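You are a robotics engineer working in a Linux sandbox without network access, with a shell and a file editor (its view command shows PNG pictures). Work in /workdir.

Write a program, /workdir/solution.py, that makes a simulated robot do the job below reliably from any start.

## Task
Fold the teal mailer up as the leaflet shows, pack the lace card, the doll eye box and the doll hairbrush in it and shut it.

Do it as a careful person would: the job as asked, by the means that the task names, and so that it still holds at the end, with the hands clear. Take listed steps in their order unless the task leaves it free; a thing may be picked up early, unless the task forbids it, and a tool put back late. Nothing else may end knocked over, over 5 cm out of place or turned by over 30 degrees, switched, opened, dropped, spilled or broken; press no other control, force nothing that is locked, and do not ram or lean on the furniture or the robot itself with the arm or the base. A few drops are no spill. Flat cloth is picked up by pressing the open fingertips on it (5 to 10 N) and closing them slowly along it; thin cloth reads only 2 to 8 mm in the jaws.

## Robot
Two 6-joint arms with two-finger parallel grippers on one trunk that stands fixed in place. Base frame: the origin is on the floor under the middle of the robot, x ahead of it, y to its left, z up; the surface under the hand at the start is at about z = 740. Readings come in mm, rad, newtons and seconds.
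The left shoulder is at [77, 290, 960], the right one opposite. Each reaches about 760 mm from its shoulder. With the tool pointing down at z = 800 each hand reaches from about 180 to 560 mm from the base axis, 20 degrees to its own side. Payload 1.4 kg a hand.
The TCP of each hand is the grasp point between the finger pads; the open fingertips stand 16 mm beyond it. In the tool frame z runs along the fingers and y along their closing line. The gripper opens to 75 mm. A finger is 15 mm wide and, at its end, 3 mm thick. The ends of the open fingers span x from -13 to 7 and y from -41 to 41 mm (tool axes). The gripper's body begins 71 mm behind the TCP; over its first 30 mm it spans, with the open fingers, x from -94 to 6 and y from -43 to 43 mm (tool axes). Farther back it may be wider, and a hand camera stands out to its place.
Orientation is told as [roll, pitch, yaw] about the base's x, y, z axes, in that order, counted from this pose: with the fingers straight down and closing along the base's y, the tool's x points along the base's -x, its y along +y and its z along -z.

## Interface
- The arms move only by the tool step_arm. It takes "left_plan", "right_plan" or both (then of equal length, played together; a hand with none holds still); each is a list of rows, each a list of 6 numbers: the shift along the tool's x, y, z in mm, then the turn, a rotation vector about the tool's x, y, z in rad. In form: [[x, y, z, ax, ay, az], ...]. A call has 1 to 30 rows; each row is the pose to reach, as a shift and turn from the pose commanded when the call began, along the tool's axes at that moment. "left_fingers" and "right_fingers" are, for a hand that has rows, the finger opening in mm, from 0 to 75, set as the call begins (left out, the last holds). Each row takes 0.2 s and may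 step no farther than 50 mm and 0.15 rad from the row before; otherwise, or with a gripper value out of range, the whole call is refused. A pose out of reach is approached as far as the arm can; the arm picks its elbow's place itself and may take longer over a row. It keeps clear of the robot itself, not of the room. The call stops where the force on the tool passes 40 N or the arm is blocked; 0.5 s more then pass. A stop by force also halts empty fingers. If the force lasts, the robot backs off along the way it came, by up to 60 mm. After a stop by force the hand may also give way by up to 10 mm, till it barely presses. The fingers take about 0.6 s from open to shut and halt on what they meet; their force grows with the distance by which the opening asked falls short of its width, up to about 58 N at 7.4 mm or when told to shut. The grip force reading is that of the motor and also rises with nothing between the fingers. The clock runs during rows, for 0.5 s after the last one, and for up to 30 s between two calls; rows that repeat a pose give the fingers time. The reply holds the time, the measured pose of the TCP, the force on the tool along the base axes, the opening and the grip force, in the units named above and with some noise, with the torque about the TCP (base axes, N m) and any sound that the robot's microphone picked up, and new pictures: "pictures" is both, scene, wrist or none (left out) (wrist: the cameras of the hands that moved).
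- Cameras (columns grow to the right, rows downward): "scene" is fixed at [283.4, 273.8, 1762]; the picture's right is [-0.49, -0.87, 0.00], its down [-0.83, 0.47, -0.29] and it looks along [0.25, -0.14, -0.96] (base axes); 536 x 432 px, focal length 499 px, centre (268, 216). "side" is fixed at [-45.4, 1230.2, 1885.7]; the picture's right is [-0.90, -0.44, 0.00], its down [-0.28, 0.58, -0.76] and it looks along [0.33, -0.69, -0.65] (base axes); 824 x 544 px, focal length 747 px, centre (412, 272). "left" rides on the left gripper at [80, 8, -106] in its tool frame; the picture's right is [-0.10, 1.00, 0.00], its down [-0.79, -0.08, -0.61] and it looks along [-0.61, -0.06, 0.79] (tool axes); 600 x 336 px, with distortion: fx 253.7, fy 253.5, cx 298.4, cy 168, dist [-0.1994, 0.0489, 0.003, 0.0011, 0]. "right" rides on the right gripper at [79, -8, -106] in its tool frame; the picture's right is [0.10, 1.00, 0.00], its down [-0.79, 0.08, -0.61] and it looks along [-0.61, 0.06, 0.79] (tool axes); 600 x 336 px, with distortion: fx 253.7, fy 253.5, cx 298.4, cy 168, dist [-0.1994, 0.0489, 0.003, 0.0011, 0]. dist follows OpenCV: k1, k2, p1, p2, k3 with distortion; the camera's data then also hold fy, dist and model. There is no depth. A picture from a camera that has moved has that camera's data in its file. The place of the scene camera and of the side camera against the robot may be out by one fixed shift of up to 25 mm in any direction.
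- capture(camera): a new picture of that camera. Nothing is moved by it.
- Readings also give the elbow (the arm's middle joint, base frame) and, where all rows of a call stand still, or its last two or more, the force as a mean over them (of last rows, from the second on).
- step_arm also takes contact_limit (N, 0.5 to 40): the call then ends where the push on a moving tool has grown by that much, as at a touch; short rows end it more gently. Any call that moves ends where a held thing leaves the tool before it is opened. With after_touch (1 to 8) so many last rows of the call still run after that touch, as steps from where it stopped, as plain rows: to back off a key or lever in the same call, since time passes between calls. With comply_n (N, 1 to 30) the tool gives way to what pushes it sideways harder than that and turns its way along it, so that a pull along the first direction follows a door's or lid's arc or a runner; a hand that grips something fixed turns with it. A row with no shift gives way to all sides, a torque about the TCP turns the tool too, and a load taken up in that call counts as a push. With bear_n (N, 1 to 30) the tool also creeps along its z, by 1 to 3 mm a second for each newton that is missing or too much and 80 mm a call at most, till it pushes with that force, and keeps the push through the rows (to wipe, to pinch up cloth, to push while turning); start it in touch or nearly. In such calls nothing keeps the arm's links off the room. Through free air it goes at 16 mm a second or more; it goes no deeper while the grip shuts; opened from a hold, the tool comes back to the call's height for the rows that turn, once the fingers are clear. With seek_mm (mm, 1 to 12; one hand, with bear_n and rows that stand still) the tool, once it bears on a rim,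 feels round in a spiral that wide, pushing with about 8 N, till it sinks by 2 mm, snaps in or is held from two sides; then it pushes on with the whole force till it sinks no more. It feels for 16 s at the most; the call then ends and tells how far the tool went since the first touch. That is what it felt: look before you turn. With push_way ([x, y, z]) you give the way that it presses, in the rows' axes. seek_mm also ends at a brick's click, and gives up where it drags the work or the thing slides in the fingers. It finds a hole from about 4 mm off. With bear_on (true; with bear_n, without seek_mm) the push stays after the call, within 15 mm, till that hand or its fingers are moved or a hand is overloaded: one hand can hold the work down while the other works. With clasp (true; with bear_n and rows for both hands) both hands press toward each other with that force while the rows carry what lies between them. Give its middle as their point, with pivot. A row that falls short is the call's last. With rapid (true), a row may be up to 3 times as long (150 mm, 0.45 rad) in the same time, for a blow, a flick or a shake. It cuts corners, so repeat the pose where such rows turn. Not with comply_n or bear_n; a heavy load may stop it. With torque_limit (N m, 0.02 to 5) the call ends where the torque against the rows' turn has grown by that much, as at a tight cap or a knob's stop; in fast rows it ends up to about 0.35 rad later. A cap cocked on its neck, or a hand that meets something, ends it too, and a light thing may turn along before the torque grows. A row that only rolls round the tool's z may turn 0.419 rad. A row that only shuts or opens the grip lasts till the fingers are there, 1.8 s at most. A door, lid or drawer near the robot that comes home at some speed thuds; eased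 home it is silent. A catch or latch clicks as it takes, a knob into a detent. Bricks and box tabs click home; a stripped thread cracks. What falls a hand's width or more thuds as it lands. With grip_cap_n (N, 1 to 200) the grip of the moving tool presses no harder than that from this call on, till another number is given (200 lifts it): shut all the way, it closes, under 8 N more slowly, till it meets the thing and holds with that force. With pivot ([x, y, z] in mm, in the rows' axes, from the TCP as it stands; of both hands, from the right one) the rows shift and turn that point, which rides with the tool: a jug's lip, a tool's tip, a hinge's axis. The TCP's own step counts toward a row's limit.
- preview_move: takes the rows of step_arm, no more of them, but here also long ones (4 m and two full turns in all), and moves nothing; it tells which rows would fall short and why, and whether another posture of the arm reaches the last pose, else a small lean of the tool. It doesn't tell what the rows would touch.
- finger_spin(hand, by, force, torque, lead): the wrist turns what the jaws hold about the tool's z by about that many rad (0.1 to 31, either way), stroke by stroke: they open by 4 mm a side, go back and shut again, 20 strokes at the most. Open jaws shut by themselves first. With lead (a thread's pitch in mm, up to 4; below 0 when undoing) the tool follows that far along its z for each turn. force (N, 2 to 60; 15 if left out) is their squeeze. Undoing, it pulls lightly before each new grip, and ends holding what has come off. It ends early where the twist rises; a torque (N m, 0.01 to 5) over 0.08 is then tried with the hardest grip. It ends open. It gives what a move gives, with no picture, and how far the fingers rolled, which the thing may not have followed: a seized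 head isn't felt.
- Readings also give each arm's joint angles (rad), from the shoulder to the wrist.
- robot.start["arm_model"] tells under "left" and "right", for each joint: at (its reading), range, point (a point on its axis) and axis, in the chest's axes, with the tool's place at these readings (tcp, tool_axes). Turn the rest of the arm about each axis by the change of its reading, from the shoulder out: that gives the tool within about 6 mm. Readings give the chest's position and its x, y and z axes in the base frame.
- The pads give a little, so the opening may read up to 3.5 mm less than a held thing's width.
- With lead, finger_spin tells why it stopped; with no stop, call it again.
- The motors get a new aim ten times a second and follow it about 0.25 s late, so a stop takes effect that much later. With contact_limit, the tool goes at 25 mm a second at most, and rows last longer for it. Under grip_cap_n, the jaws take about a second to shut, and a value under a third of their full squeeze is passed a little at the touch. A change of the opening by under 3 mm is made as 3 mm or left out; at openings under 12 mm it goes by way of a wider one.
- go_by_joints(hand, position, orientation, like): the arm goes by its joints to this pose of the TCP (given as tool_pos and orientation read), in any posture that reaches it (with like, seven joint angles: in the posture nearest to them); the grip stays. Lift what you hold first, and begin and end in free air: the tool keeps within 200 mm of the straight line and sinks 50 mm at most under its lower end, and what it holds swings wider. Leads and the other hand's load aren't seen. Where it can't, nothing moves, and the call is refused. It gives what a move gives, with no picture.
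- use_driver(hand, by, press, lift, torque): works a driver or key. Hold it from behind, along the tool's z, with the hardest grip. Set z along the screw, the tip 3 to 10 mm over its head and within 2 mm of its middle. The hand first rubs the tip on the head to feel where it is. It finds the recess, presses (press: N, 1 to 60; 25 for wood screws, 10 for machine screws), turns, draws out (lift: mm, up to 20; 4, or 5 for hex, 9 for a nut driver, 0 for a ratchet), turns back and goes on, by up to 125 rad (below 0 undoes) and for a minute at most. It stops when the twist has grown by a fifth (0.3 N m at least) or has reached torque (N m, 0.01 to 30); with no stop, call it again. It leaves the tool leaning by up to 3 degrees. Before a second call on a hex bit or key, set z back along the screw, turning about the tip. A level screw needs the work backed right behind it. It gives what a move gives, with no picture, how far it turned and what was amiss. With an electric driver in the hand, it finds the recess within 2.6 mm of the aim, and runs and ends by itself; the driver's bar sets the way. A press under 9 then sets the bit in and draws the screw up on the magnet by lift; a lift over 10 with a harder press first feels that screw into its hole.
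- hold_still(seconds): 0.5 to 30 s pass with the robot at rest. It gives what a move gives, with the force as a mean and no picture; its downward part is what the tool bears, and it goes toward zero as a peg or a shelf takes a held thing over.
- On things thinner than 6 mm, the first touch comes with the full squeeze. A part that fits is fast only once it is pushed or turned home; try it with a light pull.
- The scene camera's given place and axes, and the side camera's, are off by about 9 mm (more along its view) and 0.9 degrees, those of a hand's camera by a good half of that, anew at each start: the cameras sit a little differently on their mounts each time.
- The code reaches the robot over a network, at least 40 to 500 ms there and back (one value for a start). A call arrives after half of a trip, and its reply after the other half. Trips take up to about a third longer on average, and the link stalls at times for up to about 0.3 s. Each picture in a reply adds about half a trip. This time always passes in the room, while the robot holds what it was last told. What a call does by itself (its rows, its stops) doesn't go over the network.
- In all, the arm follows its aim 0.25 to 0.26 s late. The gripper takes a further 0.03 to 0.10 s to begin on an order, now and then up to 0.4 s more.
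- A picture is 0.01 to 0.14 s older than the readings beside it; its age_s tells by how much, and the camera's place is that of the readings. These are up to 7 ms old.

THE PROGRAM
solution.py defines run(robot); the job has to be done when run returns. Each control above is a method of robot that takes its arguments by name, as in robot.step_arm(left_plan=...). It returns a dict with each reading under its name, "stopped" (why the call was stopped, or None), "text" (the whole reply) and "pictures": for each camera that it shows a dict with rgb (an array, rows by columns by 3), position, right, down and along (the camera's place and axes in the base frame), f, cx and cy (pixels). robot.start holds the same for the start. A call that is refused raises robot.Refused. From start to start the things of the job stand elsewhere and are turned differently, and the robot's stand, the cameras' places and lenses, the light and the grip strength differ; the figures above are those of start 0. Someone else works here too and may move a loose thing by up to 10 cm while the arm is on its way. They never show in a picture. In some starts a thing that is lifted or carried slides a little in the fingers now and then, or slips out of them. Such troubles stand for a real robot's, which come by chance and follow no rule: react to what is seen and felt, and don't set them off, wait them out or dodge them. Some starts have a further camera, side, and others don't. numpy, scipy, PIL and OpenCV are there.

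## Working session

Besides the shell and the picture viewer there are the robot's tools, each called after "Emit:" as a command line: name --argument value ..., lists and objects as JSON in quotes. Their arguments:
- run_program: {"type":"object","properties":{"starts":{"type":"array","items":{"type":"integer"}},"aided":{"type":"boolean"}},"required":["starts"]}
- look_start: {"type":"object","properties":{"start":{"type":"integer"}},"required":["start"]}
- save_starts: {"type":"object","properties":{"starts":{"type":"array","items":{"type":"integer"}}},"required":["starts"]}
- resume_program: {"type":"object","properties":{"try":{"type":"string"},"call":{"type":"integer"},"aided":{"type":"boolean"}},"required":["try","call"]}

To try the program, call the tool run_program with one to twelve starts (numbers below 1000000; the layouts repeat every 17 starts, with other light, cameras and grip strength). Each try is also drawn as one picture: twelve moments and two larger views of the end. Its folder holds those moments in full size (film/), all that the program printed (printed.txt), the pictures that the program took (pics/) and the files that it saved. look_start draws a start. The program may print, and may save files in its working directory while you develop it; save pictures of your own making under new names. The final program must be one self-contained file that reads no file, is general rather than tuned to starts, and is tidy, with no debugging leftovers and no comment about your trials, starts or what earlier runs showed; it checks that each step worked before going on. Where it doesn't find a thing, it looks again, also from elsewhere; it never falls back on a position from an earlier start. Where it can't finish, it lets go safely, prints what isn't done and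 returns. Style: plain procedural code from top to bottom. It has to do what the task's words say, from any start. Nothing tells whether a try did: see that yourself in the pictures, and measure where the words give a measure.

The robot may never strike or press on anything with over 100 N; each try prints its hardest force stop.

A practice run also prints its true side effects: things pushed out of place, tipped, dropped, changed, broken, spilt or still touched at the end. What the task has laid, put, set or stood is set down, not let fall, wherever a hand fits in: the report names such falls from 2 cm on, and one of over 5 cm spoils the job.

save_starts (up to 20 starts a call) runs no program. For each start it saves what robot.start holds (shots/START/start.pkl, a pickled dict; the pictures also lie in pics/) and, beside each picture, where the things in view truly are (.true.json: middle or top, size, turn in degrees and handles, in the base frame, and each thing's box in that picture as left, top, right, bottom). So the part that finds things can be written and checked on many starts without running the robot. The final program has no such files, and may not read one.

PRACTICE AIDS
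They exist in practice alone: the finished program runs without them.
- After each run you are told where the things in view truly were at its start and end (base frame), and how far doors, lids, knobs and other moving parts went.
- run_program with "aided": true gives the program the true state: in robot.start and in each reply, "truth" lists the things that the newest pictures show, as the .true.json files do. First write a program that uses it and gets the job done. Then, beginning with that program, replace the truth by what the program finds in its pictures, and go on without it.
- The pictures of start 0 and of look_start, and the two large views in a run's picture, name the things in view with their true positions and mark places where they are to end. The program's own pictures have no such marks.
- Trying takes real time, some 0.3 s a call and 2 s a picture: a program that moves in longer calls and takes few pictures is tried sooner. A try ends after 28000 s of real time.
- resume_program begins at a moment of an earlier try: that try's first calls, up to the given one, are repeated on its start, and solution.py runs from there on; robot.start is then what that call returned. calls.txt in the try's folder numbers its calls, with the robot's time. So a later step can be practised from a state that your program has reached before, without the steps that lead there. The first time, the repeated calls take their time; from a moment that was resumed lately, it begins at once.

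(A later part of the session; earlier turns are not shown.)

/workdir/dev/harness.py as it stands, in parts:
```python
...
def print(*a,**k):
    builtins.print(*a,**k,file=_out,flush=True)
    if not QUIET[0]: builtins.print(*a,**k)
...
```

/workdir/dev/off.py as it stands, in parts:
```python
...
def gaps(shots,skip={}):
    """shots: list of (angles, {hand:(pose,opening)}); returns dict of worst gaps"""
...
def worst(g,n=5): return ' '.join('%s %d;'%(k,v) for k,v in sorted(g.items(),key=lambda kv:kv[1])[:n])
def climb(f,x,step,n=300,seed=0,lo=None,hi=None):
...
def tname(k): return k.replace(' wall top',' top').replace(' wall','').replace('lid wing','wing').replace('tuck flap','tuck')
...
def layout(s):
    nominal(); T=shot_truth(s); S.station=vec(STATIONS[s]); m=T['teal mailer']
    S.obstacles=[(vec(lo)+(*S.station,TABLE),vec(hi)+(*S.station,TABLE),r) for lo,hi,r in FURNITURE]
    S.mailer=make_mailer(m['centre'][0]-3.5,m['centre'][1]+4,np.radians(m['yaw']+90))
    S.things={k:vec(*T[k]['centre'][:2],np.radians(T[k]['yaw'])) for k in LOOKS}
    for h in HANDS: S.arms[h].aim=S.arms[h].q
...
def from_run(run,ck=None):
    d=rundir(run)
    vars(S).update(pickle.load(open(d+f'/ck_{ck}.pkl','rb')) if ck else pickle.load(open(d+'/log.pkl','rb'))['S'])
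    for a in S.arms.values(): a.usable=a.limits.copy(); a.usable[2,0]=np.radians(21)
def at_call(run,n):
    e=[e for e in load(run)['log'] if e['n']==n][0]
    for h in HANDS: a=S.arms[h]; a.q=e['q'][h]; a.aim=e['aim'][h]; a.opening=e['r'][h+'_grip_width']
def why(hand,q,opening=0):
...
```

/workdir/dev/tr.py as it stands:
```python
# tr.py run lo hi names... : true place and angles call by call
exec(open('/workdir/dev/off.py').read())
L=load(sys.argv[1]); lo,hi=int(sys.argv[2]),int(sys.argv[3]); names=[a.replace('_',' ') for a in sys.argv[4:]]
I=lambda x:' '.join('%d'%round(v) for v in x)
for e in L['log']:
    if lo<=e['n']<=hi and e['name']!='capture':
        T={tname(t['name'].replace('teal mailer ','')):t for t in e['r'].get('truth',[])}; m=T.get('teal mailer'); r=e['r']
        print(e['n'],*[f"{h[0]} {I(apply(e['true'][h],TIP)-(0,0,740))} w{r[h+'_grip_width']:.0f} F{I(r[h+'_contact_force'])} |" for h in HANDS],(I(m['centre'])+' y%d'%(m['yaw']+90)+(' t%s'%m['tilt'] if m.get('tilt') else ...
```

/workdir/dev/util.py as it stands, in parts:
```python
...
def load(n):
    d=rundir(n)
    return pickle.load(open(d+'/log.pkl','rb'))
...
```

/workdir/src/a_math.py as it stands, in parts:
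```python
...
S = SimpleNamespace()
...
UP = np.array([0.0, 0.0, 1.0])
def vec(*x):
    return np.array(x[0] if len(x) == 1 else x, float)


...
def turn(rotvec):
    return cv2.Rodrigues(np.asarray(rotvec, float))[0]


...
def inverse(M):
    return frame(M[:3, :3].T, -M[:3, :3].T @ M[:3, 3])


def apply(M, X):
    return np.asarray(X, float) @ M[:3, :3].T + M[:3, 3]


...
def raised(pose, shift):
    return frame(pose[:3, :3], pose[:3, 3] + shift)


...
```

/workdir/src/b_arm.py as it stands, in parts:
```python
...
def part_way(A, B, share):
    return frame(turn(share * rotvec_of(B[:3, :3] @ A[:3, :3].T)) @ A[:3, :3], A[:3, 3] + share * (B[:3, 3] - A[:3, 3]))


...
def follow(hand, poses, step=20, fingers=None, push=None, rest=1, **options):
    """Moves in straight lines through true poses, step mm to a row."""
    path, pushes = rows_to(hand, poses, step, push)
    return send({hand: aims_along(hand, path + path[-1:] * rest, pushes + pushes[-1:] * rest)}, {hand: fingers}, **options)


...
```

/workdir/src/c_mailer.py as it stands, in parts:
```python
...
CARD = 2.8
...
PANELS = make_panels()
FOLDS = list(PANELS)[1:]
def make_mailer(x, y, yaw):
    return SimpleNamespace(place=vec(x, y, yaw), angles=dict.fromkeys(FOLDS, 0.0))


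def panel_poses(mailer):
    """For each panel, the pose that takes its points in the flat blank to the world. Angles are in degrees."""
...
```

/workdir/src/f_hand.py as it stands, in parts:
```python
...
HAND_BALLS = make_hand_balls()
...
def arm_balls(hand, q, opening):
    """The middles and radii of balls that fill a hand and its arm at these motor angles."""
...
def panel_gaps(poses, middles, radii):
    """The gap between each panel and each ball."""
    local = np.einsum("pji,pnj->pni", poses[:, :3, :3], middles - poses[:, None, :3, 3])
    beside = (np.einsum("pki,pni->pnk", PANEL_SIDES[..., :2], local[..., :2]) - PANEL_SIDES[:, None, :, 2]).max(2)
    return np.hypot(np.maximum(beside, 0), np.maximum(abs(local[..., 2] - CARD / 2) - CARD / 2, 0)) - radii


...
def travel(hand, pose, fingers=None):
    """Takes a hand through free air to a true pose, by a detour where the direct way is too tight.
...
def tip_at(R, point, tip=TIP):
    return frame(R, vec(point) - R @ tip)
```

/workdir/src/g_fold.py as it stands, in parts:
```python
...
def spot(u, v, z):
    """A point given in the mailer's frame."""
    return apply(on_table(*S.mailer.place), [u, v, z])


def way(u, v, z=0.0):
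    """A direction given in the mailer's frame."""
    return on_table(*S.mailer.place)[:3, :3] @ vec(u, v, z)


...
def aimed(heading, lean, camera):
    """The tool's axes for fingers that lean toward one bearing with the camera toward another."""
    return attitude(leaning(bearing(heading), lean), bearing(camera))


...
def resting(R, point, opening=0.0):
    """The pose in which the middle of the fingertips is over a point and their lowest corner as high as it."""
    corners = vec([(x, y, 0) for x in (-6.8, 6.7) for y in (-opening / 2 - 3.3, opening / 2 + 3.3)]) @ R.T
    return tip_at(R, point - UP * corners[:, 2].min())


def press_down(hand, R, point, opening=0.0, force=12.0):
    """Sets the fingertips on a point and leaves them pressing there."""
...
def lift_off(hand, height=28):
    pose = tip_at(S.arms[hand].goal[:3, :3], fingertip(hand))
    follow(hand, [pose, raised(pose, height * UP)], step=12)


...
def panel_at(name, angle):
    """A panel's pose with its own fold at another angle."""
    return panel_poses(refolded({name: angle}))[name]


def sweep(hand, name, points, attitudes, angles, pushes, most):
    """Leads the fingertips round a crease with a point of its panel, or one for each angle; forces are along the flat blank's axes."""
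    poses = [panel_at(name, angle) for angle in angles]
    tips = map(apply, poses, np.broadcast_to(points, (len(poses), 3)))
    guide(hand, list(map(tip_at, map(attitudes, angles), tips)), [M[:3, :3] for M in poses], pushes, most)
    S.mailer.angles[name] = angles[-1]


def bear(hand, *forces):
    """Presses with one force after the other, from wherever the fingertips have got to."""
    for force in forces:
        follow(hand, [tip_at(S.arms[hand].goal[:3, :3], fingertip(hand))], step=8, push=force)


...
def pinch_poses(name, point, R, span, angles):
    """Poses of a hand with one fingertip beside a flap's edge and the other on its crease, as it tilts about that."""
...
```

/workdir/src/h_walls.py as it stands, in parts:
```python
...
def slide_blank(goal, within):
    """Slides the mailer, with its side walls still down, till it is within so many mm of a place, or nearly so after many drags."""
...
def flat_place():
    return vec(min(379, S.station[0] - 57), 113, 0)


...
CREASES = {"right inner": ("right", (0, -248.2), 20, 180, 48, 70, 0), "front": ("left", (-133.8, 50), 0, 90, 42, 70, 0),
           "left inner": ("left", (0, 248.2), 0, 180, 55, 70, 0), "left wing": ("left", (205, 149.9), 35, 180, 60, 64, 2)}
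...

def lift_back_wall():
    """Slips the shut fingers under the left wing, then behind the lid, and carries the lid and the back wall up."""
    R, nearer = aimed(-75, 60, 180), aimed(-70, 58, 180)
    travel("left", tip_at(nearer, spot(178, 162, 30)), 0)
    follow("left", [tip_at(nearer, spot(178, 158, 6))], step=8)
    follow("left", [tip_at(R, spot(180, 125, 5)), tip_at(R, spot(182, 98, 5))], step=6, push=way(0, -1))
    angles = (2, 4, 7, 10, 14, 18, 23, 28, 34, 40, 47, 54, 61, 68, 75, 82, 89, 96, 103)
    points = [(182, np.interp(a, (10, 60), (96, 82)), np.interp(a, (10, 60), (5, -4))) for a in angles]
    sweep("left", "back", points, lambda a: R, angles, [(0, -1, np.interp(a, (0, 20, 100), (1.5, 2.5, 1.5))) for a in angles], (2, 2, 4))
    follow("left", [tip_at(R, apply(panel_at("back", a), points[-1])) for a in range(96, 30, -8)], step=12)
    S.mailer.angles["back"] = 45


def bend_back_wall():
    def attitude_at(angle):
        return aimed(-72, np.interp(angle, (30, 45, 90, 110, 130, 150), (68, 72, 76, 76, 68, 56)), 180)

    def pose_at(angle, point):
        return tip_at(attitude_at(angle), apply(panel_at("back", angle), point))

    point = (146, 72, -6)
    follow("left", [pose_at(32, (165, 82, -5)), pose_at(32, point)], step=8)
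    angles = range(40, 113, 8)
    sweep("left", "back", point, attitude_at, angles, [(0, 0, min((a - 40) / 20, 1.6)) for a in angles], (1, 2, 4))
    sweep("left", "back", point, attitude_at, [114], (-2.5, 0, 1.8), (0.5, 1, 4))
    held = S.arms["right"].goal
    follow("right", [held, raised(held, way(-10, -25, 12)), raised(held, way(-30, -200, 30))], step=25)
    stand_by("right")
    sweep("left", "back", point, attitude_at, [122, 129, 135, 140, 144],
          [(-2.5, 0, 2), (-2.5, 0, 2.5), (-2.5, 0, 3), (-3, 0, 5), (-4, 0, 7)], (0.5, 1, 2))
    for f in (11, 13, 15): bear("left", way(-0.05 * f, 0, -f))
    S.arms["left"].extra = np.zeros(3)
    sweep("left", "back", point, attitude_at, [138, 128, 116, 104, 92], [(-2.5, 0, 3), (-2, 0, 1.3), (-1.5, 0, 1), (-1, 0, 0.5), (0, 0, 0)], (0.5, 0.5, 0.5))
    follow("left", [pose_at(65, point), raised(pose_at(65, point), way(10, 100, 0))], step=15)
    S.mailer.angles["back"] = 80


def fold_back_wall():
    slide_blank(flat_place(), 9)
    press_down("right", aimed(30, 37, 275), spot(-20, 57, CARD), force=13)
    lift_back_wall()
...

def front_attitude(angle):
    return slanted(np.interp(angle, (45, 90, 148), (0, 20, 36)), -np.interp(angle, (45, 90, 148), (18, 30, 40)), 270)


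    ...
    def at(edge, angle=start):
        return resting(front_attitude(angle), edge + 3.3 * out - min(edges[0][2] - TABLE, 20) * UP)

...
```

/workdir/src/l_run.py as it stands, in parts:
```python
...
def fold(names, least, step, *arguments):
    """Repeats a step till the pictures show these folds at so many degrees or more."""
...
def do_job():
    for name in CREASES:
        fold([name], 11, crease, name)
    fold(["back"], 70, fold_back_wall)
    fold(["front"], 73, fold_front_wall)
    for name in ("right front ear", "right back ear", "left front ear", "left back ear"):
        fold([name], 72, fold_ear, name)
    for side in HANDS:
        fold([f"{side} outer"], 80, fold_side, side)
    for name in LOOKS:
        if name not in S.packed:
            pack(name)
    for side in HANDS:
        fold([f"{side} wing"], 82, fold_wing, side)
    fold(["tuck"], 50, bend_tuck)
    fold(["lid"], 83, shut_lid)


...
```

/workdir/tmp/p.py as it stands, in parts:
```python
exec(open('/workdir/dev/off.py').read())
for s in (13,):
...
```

```bash
cd /workdir && cat > dev/touch.py <<'E'
# touch.py run ck hand lo hi : what the hand is nearest to, by the true state (gauge taken from the look before ck)
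exec(open('/workdir/dev/off.py').read())
run,ck,h,lo,hi=sys.argv[1],int(sys.argv[2]),sys.argv[3],int(sys.argv[4]),int(sys.argv[5])
from_run(run,ck); L=load(run)['log']; est=S.mailer.place.copy(); gauge=None; names=list(PANELS)
I=lambda x:' '.join('%d'%round(v) for v in x)
for e in L:
    T={tname(t['name'].replace('teal mailer ','')):t for t in e['r'].get('truth',[])}
    if 'teal mailer' in T: m=T['teal mailer']; tp=vec(*m['centre'][:2],np.radians(m['yaw']+90))
    if e['n']==ck: gauge=est-tp
    if e['n']>ck:
        S.mailer.angles.update({k:t['now'] for k,t in T.items() if k in FOLDS and 'now' in t})
    if lo<=e['n']<=hi and e['name']!='capture':
        S.mailer.place=tp+gauge; mid,r=arm_balls(h,e['q'][h],e['r'][h+'_grip_width']); P=panel_poses(S.mailer)
        g=panel_gaps(vec(list(P.values())),mid,r); out=[]
        for i in np.argsort(g.min(1))[:3]:
            j=g[i].argmin(); out.append(f"{names[i]} {g[i,j]:.0f} ball({I(HAND_BALLS[j,:3]) if j<len(HAND_BALLS) else j-len(HAND_BALLS)}) at({I(apply(inverse(P[names[i]]),mid[j]))})")
        print(e['n'],*[f"{k}={S.mailer.angles[k.replace('_',' ')]:.0f}" for k in sys.argv[6:]],' | '.join(out))
E
python3 dev/touch.py 100.16 247 left 276 284 back lid left_wing; python3 dev/touch.py 100.11 221 left 253 270 back lid left_wing
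```

```text
276 back=44 lid=1 left_wing=28 left back ear 0 ball(2 6 -28) at(134 126 -4) | left wing 8 ball(-2 -10 -44) at(147 134 -12) | back 9 ball(6 -2 -4) at(137 101 -9)
277 back=44 lid=0 left_wing=28 left wing 1 ball(4 -4 -15) at(143 112 -4) | left back ear 4 ball(2 6 -28) at(138 127 7) | back 5 ball(6 2 6) at(139 95 -5)
278 back=51 lid=0 left_wing=28 left wing -0 ball(6 -2 -4) at(140 101 -2) | back 1 ball(6 2 6) at(137 94 -2) | lid 2 ball(6 -2 14) at(139 85 -4)
279 back=59 lid=-1 left_wing=28 left wing -0 ball(4 -4 -15) at(143 112 -3) | back 0 ball(6 2 6) at(136 93 -2) | lid 2 ball(6 -2 14) at(138 85 -4)
280 back=67 lid=-6 left_wing=27 left wing -0 ball(4 -4 -15) at(143 112 -3) | back 0 ball(6 2 6) at(135 94 -2) | left back ear 2 ball(6 2 6) at(135 93 -2)
281 back=75 lid=-7 left_wing=25 left wing -1 ball(4 -4 -15) at(143 111 -2) | back -1 ball(6 2 6) at(135 93 -1) | left back ear 1 ball(6 2 6) at(135 93 -1)
282 back=81 lid=-12 left_wing=25 left wing -2 ball(4 -4 -15) at(144 111 -1) | back -1 ball(6 2 6) at(135 93 -1) | left back ear 1 ball(6 2 6) at(135 92 -1)
283 back=86 lid=-15 left_wing=25 left wing -2 ball(6 -2 -4) at(141 102 1) | back -1 ball(6 2 6) at(135 94 1) | lid -1 ball(6 -2 14) at(137 85 -1)
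284 back=92 lid=-22 left_wing=25 left wing -2 ball(6 -2 -4) at(141 101 1) | back -1 ball(6 2 6) at(135 92 1) | lid -1 ball(6 -2 14) at(137 84 -1)
253 back=57 lid=0 left_wing=28 left wing -1 ball(6 -2 -4) at(141 108 -1) | back 1 ball(6 2 14) at(136 92 -1) | lid 2 ball(6 -2 14) at(139 91 0)
254 back=64 lid=-0 left_wing=32 left wing -2 ball(6 -2 6) at(142 97 0) | lid 1 ball(6 -2 14) at(140 89 2) | back 1 ball(6 2 14) at(137 90 1)
255 back=73 lid=0 left_wing=32 left wing -2 ball(6 -2 -4) at(148 107 0) | lid 0 ball(6 -2 14) at(144 89 3) | back 5 ball(6 2 14) at(141 90 2)
256 back=82 lid=0 left_wing=29 left wing -2 ball(6 -2 6) at(149 96 0) | lid -1 ball(6 -2 14) at(147 88 1) | back 7 ball(6 2 14) at(144 89 1)
257 back=90 lid=0 left_wing=28 left wing -2 ball(6 -2 -4) at(153 103 0) | lid -2 ball(6 -2 14) at(148 86 1) | back 8 ball(6 2 14) at(144 87 1)
258 back=96 lid=1 left_wing=28 left wing -2 ball(6 -2 6) at(151 92 1) | lid -2 ball(6 -2 14) at(149 85 1) | back 9 ball(6 2 14) at(145 86 1)
259 back=104 lid=1 left_wing=28 left wing -2 ball(6 -2 6) at(153 90 0) | lid -2 ball(6 2 14) at(147 84 1) | back 11 ball(6 2 14) at(147 84 1)
260 back=115 lid=1 left_wing=28 left wing -2 ball(6 2 6) at(151 89 1) | lid -1 ball(6 2 14) at(148 82 0) | back 11 ball(0 2 14) at(146 84 -5)
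261 back=118 lid=1 left_wing=28 left wing -2 ball(6 2 6) at(150 88 0) | lid -1 ball(6 2 14) at(147 81 -1) | back 10 ball(0 2 14) at(145 83 -6)
262 back=118 lid=1 left_wing=28 left wing -1 ball(6 2 6) at(148 87 -1) | lid -1 ball(6 2 6) at(148 88 -1) | back 9 ball(6 2 14) at(145 81 -2)
263 back=117 lid=1 left_wing=28 left wing -2 ball(6 2 6) at(148 88 0) | lid -0 ball(6 2 6) at(148 89 0) | back 9 ball(0 2 14) at(143 83 -6)
264 back=120 lid=1 left_wing=28 left wing -1 ball(6 2 6) at(144 88 -1) | lid -1 ball(6 2 14) at(141 82 -1) | back 5 ball(6 2 14) at(141 82 -1)
265 back=122 lid=1 left_wing=28 lid -1 ball(6 2 14) at(136 82 -1) | left wing -1 ball(6 2 6) at(140 88 -1) | back -0 ball(6 2 14) at(136 82 -1)
266 back=123 lid=1 left_wing=28 back -1 ball(6 2 14) at(132 82 -1) | left wing -0 ball(6 2 6) at(136 88 -2) | lid 0 ball(6 2 6) at(136 89 -1)
267 back=134 lid=1 left_wing=28 back -0 ball(6 2 14) at(128 84 -1) | lid 2 ball(6 2 6) at(132 91 -2) | left back ear 3 ball(6 2 6) at(132 91 -2)
268 back=135 lid=1 left_wing=28 back -2 ball(6 2 14) at(122 85 0) | left back ear 1 ball(6 2 6) at(126 92 -2) | left wing 5 ball(88 0 -113) at(242 176 -5)
269 back=137 lid=2 left_wing=28 back -2 ball(6 2 14) at(103 93 1) | left back ear -1 ball(6 2 6) at(107 100 -1) | left wing 10 ball(88 0 -113) at(226 180 -12)
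270 back=81 lid=0 left_wing=28 left back ear 2 ball(-2 -10 -62) at(119 147 -12) | back 15 ball(6 -2 6) at(71 99 -16) | left outer 17 ball(6 2 6) at(81 101 5)
```

```bash
cd /workdir && cat > tmp/p.py <<'E'
exec(open('/workdir/dev/off.py').read())
layout(1); S.things={}
base={'left wing':28,'left inner':22,'right inner':16,'front':17}
def left_pose(angle):
    R=aimed(-72, np.interp(angle, (30, 45, 90, 110, 130, 150), (68, 72, 76, 76, 68, 56)), 180)
    return tip_at(R, apply(panel_at("back", angle), (146, 68, -6)))
def f(x):
    S.mailer=make_mailer(x[0],x[1],np.radians(x[7])); S.mailer.angles.update(base)
    hold=resting(aimed(*x[4:7]),spot(x[2],x[3],CARD))
    shots=[({'back':a,'lid':3 if a>140 else 0},{'right':(hold,0,-12*UP),'left':(left_pose(a),0,-F*UP)}) for a,F in ((44,0),(120,1),(135,4),(147,15))]
    shots.append(({'back':44},{'right':(raised(hold,28*UP),0)}))
    g=gaps(shots,{'right':('floor',)})
    return {k:v for k,v in g.items() if not k.startswith('left:')}
seed=int(sys.argv[1])
for x0 in ([[420,113,-45,55,35,55,305,0],[400,100,-40,50,20,50,290,0]],[[420,113,-45,55,50,55,320,-10],[430,90,-40,50,35,55,125,0]])[seed]:
    x,b=climb(f,x0,[10,12,6,6,10,5,12,5],n=700,lo=[379,60,-52,40,-20,20,0,-20],hi=[450,150,20,80,90,70,360,20]); print(x,round(b),worst(f(x),9),flush=True)
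E
time (python3 tmp/p.py 0 & python3 tmp/p.py 1; wait)
```

```text
[450.  112.2 -52.   62.2  35.1  51.7 331.2 -10. ] -9 right:front -5; right:tuck -4; right:lid -3; right table 12; right:right wing 13; right plat aim 15; left lim 15; right:left front ear 18; left lim aim 21;
[450.  128.8 -52.   49.   16.9  59.5 271.4  -9.4] -1 right:front 2; right:tuck 5; right:lid 7; right plat aim 10; right:left front ear 12; left lim 15; right table 16; mate 17; right:right front ear 19;
[450.   87.2 -48.5  40.    3.3  60.3  91.6  20. ] -2 right:front 0; right:tuck 6; right:lid 6; right lim 9; right plat aim 10; right table 12; right lim aim 16; mate 19; right plat 20;
[450.   68.5 -51.8  45.7  15.7  59.4 271.4 -12.9] -1 right:front 2; right:tuck 5; right:lid 7; right:left front ear 11; left lim 16; right table 16; right plat aim 17; mate 18; right:right front ear 19;
real	0m38.850s
user	1m12.736s
sys	0m0.154s
```

```bash
cd /workdir && python3 dev/touch.py 100.16 633 left 668 686 back lid | cut -d'|' -f1; python3 dev/tr.py 100.16 672 686 back | sed 's/| r.*|/|/'; grep -n "back=" runs/100_start15/out.txt | head -2; grep -n "Lwing=2" runs/100_start15/out.txt | head -1
```

```text
668 back=87 lid=-23 left wing -1 ball(6 -2 -4) at(148 89 -1) 
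669 back=93 lid=-17 left wing -2 ball(6 -2 -4) at(148 89 0) 
670 back=103 lid=-16 left wing -2 ball(6 -2 -4) at(149 89 1) 
671 back=111 lid=-15 left wing -2 ball(6 -2 -4) at(153 88 0) 
672 back=119 lid=-15 left wing -2 ball(6 2 -4) at(150 90 -1) 
673 back=122 lid=-14 left wing -2 ball(6 2 -4) at(151 89 0) 
674 back=119 lid=-14 left wing -2 ball(6 2 -4) at(149 89 0) 
675 back=71 lid=-16 lid -2 ball(6 -2 -4) at(152 86 -1) 
676 back=70 lid=-16 left wing 1 ball(-8 -31 -86) at(200 156 -16) 
677 back=70 lid=-16 left wing -0 ball(-8 -31 -86) at(198 158 -14) 
678 back=70 lid=-16 left wing -1 ball(-8 -31 -86) at(198 156 -13) 
679 back=69 lid=-16 left wing -3 ball(-8 -31 -86) at(192 155 -12) 
680 back=68 lid=-16 left wing -5 ball(-8 -31 -86) at(186 154 -10) 
681 back=64 lid=-16 left back ear 2 ball(-2 -10 -44) at(120 145 -12) 
682 back=63 lid=-16 left inner 5 ball(88 0 -113) at(25 250 29) 
683 back=63 lid=-16 left inner 5 ball(88 0 -113) at(27 252 30) 
684 back=63 lid=-16 left wing -5 ball(-8 -31 -86) at(200 152 -11) 
685 back=63 lid=-16 left wing -0 ball(-8 -31 -86) at(211 153 -16) 
686 back=63 lid=-16 left wing 8 ball(-8 -31 -86) at(225 147 -24) 
672 l 409 191 78 w0 F4 0 -4 | 370 112 741 y1 back=119 
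673 l 405 189 76 w0 F4 1 -2 | 370 112 741 y1 back=122 
674 l 404 189 76 w0 F3 2 -1 | 367 111 741 y2 back=119 
675 l 401 187 76 w0 F3 0 -4 | 320 85 742 y19 back=71 
676 l 393 190 69 w0 F3 1 -2 | 317 82 742 y21 back=70 
677 l 385 190 64 w0 F2 2 -1 | 314 78 742 y22 back=70 
678 l 378 190 59 w0 F2 1 -3 | 312 74 742 y24 back=70 
679 l 368 192 49 w0 F2 1 -3 | 310 72 742 y25 back=69 
680 l 360 193 40 w0 F2 2 -1 | 309 71 741 y26 back=68 
681 l 344 207 4 w0 F0 0 2 | 306 68 741 y28 back=64 
682 l 347 212 0 w0 F0 0 15 | 306 68 741 y28 back=63 
683 l 346 212 0 w0 F0 -2 18 | 306 68 741 y28 back=63 
684 l 374 194 48 w0 F0 1 -2 | 306 67 742 y28 back=63 
685 l 388 190 64 w0 F-2 -1 2 | 307 67 742 y27 back=63 
686 l 405 190 75 w0 F0 0 1 | 307 67 742 y27 back=63 
8:fold t419 (320 97 5) off -13 -0 0 s91 back=80/80 LBear=-0/-6 RBear=-0/-6 lift_b~6 bend_b~9 ck 258
9:slide_bla t453 (383 118 2) off -13 -0 -0 s96 back=73/74 LBear=-0/-6 ck 276
7:fold t318 (348 109 2) off -12 -1 0 s100 Lwing=27/26 ck 194
```

```bash
cd /workdir && python3 dev/touch.py 99.13 260 left 296 311 back lid left_back_ear | cut -d'|' -f1 > tmp/a.txt; python3 dev/tr.py 99.13 296 311 | sed 's/| r.*|/|/' | cut -d' ' -f2- | paste tmp/a.txt -; cat > tmp/p.py <<'E'
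exec(open('/workdir/dev/off.py').read())
layout(1); S.things={}
OBST.update({f'o{i}':b for i,b in enumerate(S.obstacles[:3])})
base={'left wing':28,'left inner':22,'right inner':float(sys.argv[2]),'front':17}
def left_pose(angle):
    R=aimed(-72, np.interp(angle, (30, 45, 90, 110, 130, 150), (68, 72, 76, 76, 68, 56)), 180)
    return tip_at(R, apply(panel_at("back", angle), (146, 68, -6)))
def f(x):
    S.mailer=make_mailer(372,110,0); S.mailer.angles.update(base)
    R=turn(way(0,0,np.radians(x[3])))@aimed(90,x[2],x[4])
    hold=resting(R,spot(x[0],x[1],CARD),75)
    shots=[({'back':a},{'right':(hold,75,-15*UP),'left':(left_pose(a),0,-F*UP)}) for a,F in ((44,0),(70,0),(85,0),(100,0),(110,0),(120,1),(128,2),(135,4),(147,15))]
    g=gaps(shots,{'right':('right outer','right top','right inner')})
    return {k:v for k,v in g.items() if not k.startswith('left')}
vmin=float(sys.argv[1])
for cam in (90,270):
    x,b=climb(f,[0,vmin,30,0,cam],[8,6,5,6,0],n=200,lo=[-18,vmin,0,-8,0],hi=[18,-120,50,8,360]); print(vmin,x,round(b),worst(f(x),7),flush=True)
E
time (python3 tmp/p.py -172 17 & python3 tmp/p.py -195 0; wait)
```

```text
296 back=92 lid=1 left_back_ear=0 left wing -2 ball(6 -2 -4) at(150 96 0) 	l 437 184 82 w0 F5 1 -5 | 363 104 741 y-3 
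297 back=100 lid=1 left_back_ear=0 lid -2 ball(6 2 6) at(146 87 1) 	l 425 184 84 w0 F6 2 -6 | 363 104 741 y-3 
298 back=106 lid=2 left_back_ear=0 lid -2 ball(6 2 6) at(149 86 1) 	l 415 183 85 w0 F5 1 -4 | 363 104 741 y-3 
299 back=115 lid=2 left_back_ear=0 lid -2 ball(6 2 6) at(150 85 0) 	l 401 183 81 w0 F5 1 -4 | 363 104 741 y-3 
300 back=120 lid=2 left_back_ear=0 lid -1 ball(6 2 6) at(150 84 -1) 	l 396 182 78 w0 F2 1 -3 | 363 104 741 y-3 
301 back=120 lid=2 left_back_ear=0 lid -1 ball(6 2 6) at(149 83 -1) 	l 394 181 78 w0 F2 0 0 | 362 103 741 y-2 
302 back=119 lid=2 left_back_ear=0 lid -1 ball(6 2 6) at(149 84 -1) 	l 393 181 78 w0 F2 0 -1 | 361 102 741 y-2 
303 back=121 lid=2 left_back_ear=0 lid -2 ball(6 2 6) at(148 84 0) 	l 387 181 76 w0 F0 -1 1 | 358 102 741 y-1 
304 back=128 lid=2 left_back_ear=0 lid -1 ball(6 2 6) at(147 84 -1) 	l 377 182 69 w0 F1 0 -3 | 357 102 741 y0 
305 back=132 lid=2 left_back_ear=0 lid -2 ball(6 2 14) at(144 77 0) 	l 371 182 65 w0 F3 1 -3 | 356 102 741 y0 
306 back=136 lid=2 left_back_ear=-1 lid -2 ball(6 2 14) at(143 78 1) 	l 366 182 61 w0 F4 0 0 | 355 102 741 y0 
307 back=138 lid=2 left_back_ear=-3 lid -2 ball(6 2 6) at(144 84 0) 	l 363 182 56 w0 F4 0 4 | 353 103 741 y1 
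308 back=140 lid=2 left_back_ear=-7 left wing -2 ball(6 2 6) at(137 88 0) 	l 362 185 48 w0 F0 -3 10 | 351 103 741 y1 
309 back=143 lid=2 left_back_ear=-13 left wing -2 ball(6 2 6) at(136 88 0) 	l 360 185 44 w0 F-1 -4 13 | 351 103 741 y1 
310 back=146 lid=2 left_back_ear=-19 left wing -2 ball(6 2 6) at(136 89 1) 	l 358 186 41 w0 F5 -2 14 | 351 103 741 y1 
311 back=136 lid=2 left_back_ear=-7 lid -1 ball(6 2 14) at(136 80 -1) 	l 365 184 56 w0 F0 0 1 | 351 103 741 y2 
-195.0 [ -18. -195.   24.    8.   90.] -3 right o0 0; right:right wing 0; right lim 16; right lim aim 21; right table 32; right:right back ear 33; right:right inner 35;
-172.0 [ -14.  -157.4   31.7    0.3   90. ] -5 right:right wing -2; right o0 1; right lim 3; right:right back ear 4; right lim aim 8; right:right inner 10; right:right front ear 11;
-195.0 [  13.9 -195.    31.3    4.8  270. ] 10 right:right wing 12; right o0 13; right:right back ear 28; right o1 31; right o2 45; right table 48; right:right inner 50;
-172.0 [ -18.  -172.    35.3   -1.   270. ] -1 right:right wing 0; right o0 3; right:right back ear 17; right:right front ear 18; right:right inner 37; right table 38; right o1 40;
real	0m11.336s
user	0m21.726s
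sys	0m0.064s
```

```bash
cd /workdir && cat > tmp/p.py <<'E'
exec(open('/workdir/dev/off.py').read())
layout(1); S.things={}
OBST.update({f'o{i}':b for i,b in enumerate(S.obstacles[:5])})
base={'left wing':28,'left inner':22,'right inner':0,'front':17}
def left_pose(angle):
    R=aimed(-72, np.interp(angle, (30, 45, 90, 110, 130, 150), (68, 72, 76, 76, 68, 56)), 180)
    return tip_at(R, apply(panel_at("back", angle), (146, 68, -6)))
def f(x):
    S.mailer=make_mailer(366,108,0); S.mailer.angles.update(base)
    hold=resting(aimed(x[3]+180,x[2],x[3]),spot(x[0],x[1],CARD),75)
    shots=[({'back':a},{'right':(hold,75,-15*UP)}) for a in (44,55,70,85,100,110,120,128,135,147)]
    g=gaps(shots,{'right':('right outer','right top','right inner')})
    g={k:v for k,v in g.items() if not k.startswith('left')}
    d=39*np.array([-np.sin(np.radians(x[3])),np.cos(np.radians(x[3]))]); t=np.array([x[:2]+d,x[:2]-d])
    g['on']=2*min((56-abs(t[:,0])).min(),(248+t[:,1]).min())
    return g
for cam in eval(sys.argv[1]):
    x,b=climb(f,[0,-205,10,cam],[8,6,6,10],n=200,lo=[-30,-240,-40,-100],hi=[30,-120,40,400]); print(x,round(b),worst(f(x),7),flush=True)
E
time (python3 tmp/p.py 270,225,180 & python3 tmp/p.py 135,315,90; wait)
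```

```text
[   6.4 -226.    21.4  284.5] 14 right:right wing 16; right o1 19; right o0 19; on 23; right o2 33; right:right back ear 34; right lim 40;
[ -22.9 -205.2    0.1  145.1] 13 right o0 17; right:right wing 17; right:right back ear 18; on 21; right:lid 47; right:tuck 52; right table 53;
[ -18.7 -206.3    3.1  141.6] 13 right:right wing 16; right:right back ear 18; right o0 18; on 22; right:lid 41; right:tuck 46; right lim 49;
[  -1.9 -219.1   29.   288.6] 14 right:right wing 17; right o0 18; right o1 21; right o2 29; on 32; right lim 33; right:right back ear 35;
[ -21.  -205.7    1.1  142.7] 14 right o0 17; right:right wing 18; right:right back ear 19; on 22; right:lid 43; right:tuck 48; right lim 51;
[   8.7 -219.5   17.8  124.3] -7 right:right wing -7; right:lid 11; on 13; right:tuck 16; right:right back ear 17; right o0 21; right lim 29;
real	0m10.648s
user	0m19.789s
sys	0m0.072s
```

```bash
cd /workdir && python3 - <<'E'
import sys; sys.path.insert(0,'dev'); from ed import *
cut('h_walls','def lift_back_wall():','def front_attitude(angle):','''def lift_back_wall():
    """Slips the shut fingers under the left wing, then behind the lid, and carries the lid and the back wall up."""
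    slide_blank(flat_place(), 9)
    press_down("right", aimed(30, 37, 275), spot(-20, 57, CARD), force=13)
    R, nearer = aimed(-75, 60, 180), aimed(-70, 58, 180)
    travel("left", tip_at(nearer, spot(178, 162, 30)), 0)
    follow("left", [tip_at(nearer, spot(178, 158, 6))], step=8)
    follow("left", [tip_at(R, spot(180, 125, 5)), tip_at(R, spot(182, 98, 5))], step=6, push=way(0, -1))
    angles = (2, 4, 7, 10, 14, 18, 23, 28, 34, 40, 47, 54, 61, 68, 75, 82, 89, 96, 103)
    points = [(182, np.interp(a, (10, 60), (96, 82)), np.interp(a, (10, 60), (5, -4))) for a in angles]
    sweep("left", "back", points, lambda a: R, angles, [(0, -1, np.interp(a, (0, 20, 100), (1.5, 2.5, 1.5))) for a in angles], (2, 2, 4))
    poses = [tip_at(R, apply(panel_at("back", a), points[-1])) for a in range(96, 30, -8)]
    follow("left", poses + [raised(poses[-1], way(-10, 90, 15))], step=12)
    S.mailer.angles["back"] = 45
    lift_off("right")


def back_attitude(angle):
    return aimed(-72, np.interp(angle, (30, 45, 90, 110, 130, 150), (68, 72, 76, 76, 68, 56)), 180)


def bend_back_wall():
    """Bends the back wall far forward by the foot of the lid.

    The right hand holds the blank from beyond the lid's sweep, with its fingers wide apart so that the blank cannot turn.
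    """
    def pose_at(angle, point):
        return tip_at(back_attitude(angle), apply(panel_at("back", angle), point))

    slide_blank(flat_place(), 18)
    press_down("right", aimed(0, 0, 143), spot(-21, -206, CARD), 75, 15)
    start, point = S.mailer.angles["back"], (147, 72, -6)
    behind = pose_at(start - 12, (153, 72, -6))
    travel("left", raised(behind, way(-12, 90, 16)), 0)
    follow("left", [behind], step=8)
    angles = [angle for angle in (*range(40, 129, 8), 135, 140, 144) if angle > start - 6]
    pushes = np.interp(angles, (start, start + 30, 120, 135, 144), (0, 1.6, 2, 3, 7))
    sweep("left", "back", point, back_attitude, angles, np.outer(pushes, (-0.2, 0, 1)), (1, 2, 3))
    bear("left", *np.outer((11, 13, 15), way(-0.25, 0, -1)))
    S.arms["left"].extra = np.zeros(3)
    sweep("left", "back", point, back_attitude, (138, 128, 116, 104, 92), np.outer((3, 1.3, 1, 0.5, 0), UP), (0.5, 0.5, 0.5))
    follow("left", [pose_at(65, point), raised(pose_at(65, point), way(10, 100, 0))], step=15)
    S.mailer.angles["back"] = 80
    lift_off("right")


''')
sub('l_run','''    for name in CREASES:
        fold([name], 11, crease, name)
    fold(["back"], 70, fold_back_wall)
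''','''    for name in ("front", "left inner", "left wing"):
        fold([name], 11, crease, name)
    fold(["back"], 35, lift_back_wall)
    fold(["back"], 72, bend_back_wall)
    fold(["right inner"], 11, crease, "right inner")
''')
E
cat > tmp/p.py <<'E'
exec(open('/workdir/dev/off.py').read())
layout(1); S.things={}
OBST.update({f'o{i}':b for i,b in enumerate(S.obstacles)})
S.mailer=make_mailer(379,113,0); S.mailer.angles.update({'left wing':28,'left inner':22,'right inner':0,'front':17})
def pose_at(angle, point): return tip_at(back_attitude(angle), apply(panel_at("back", angle), point))
for start in (38,44,62):
  for u in (150,153,157):
    b=pose_at(start-12,(u,72,-6)); o=raised(b,way(-12,90,16))
    print(start,u,worst(gaps([({'back':start},{'left':(part_way(o,b,t),0)}) for t in np.linspace(0,1,8)]),5))
R=aimed(-75,60,180); b=tip_at(R,apply(panel_at('back',32),(182,82,-4)))
print('leave',worst(gaps([({'back':44},{'left':(raised(b,t*way(-10,90,15)),0)}) for t in np.linspace(0,1,8)]),5))
S.mailer.angles['back']=80
hand,point,lean,camera,end,span,_=CREASES['right inner']
for lean in (20,28):
  P=pinch_poses('right inner',point,aimed(0,lean,camera),span,np.linspace(0,end,8))
  print(lean,worst(gaps([({},{'right':(p,75,-13*UP)}) for p in P+[raised(P[5],-30*P[5][:3,2])]],{'right':('right inner','right top','right outer')}),7))
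E
python3 tmp/p.py
```

```text
38 150 left:left wing -2; left:left back ear 3; left:lid 7; left:back 7; left lim 19;
38 153 left:left wing -2; left:left back ear 6; left:lid 7; left:back 9; left lim 19;
38 157 left:left wing -1; left:lid 7; left:left back ear 10; left:back 13; left lim 19;
44 150 left:left wing -1; left:left back ear 5; left:lid 7; left:back 8; left lim 19;
44 153 left:left wing -1; left:lid 7; left:left back ear 8; left:back 10; left lim 19;
44 157 left:left wing -4; left:lid 7; left:left back ear 12; left:back 13; left lim 19;
62 150 left:left wing -1; left:lid 7; left:left back ear 8; left:back 10; left lim 15;
62 153 left:left wing -1; left:lid 8; left:left back ear 11; left:back 12; left lim 15;
62 157 left:left wing -1; left:lid 9; left:back 14; left lim 15; left:left back ear 15;
leave left:left wing -3; left:lid 13; left lim 26; left:tuck 39; left:back 40;
20 right lim 13; right:right back ear 13; right:back 13; right:lid 15; right:right wing 16; right o0 18; right lim aim 26;
28 right plat aim 14; right o0 17; right lim 24; right table 26; right:right outer 28; right:back 28; right:right back ear 28;
```

```bash
cd /workdir && wc -l src/*.py && cat dev/x.py && cat mk.sh
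```

```text
    92 src/a_math.py
   265 src/b_arm.py
   100 src/c_mailer.py
   235 src/d_vision.py
    78 src/d_vision2.py
   113 src/d_vision3.py
   106 src/e_start.py
   194 src/f_hand.py
   117 src/f_look.py
   158 src/g_fold.py
   111 src/h_walls.py
   211 src/i_sides.py
   233 src/j_things.py
   188 src/k_lid.py
    45 src/l_run.py
  2246 total

#!/bin/bash
cd /workdir; cat src/*.py dev/harness.py "$@" > solution.py; python3 -m py_compile solution.py
```

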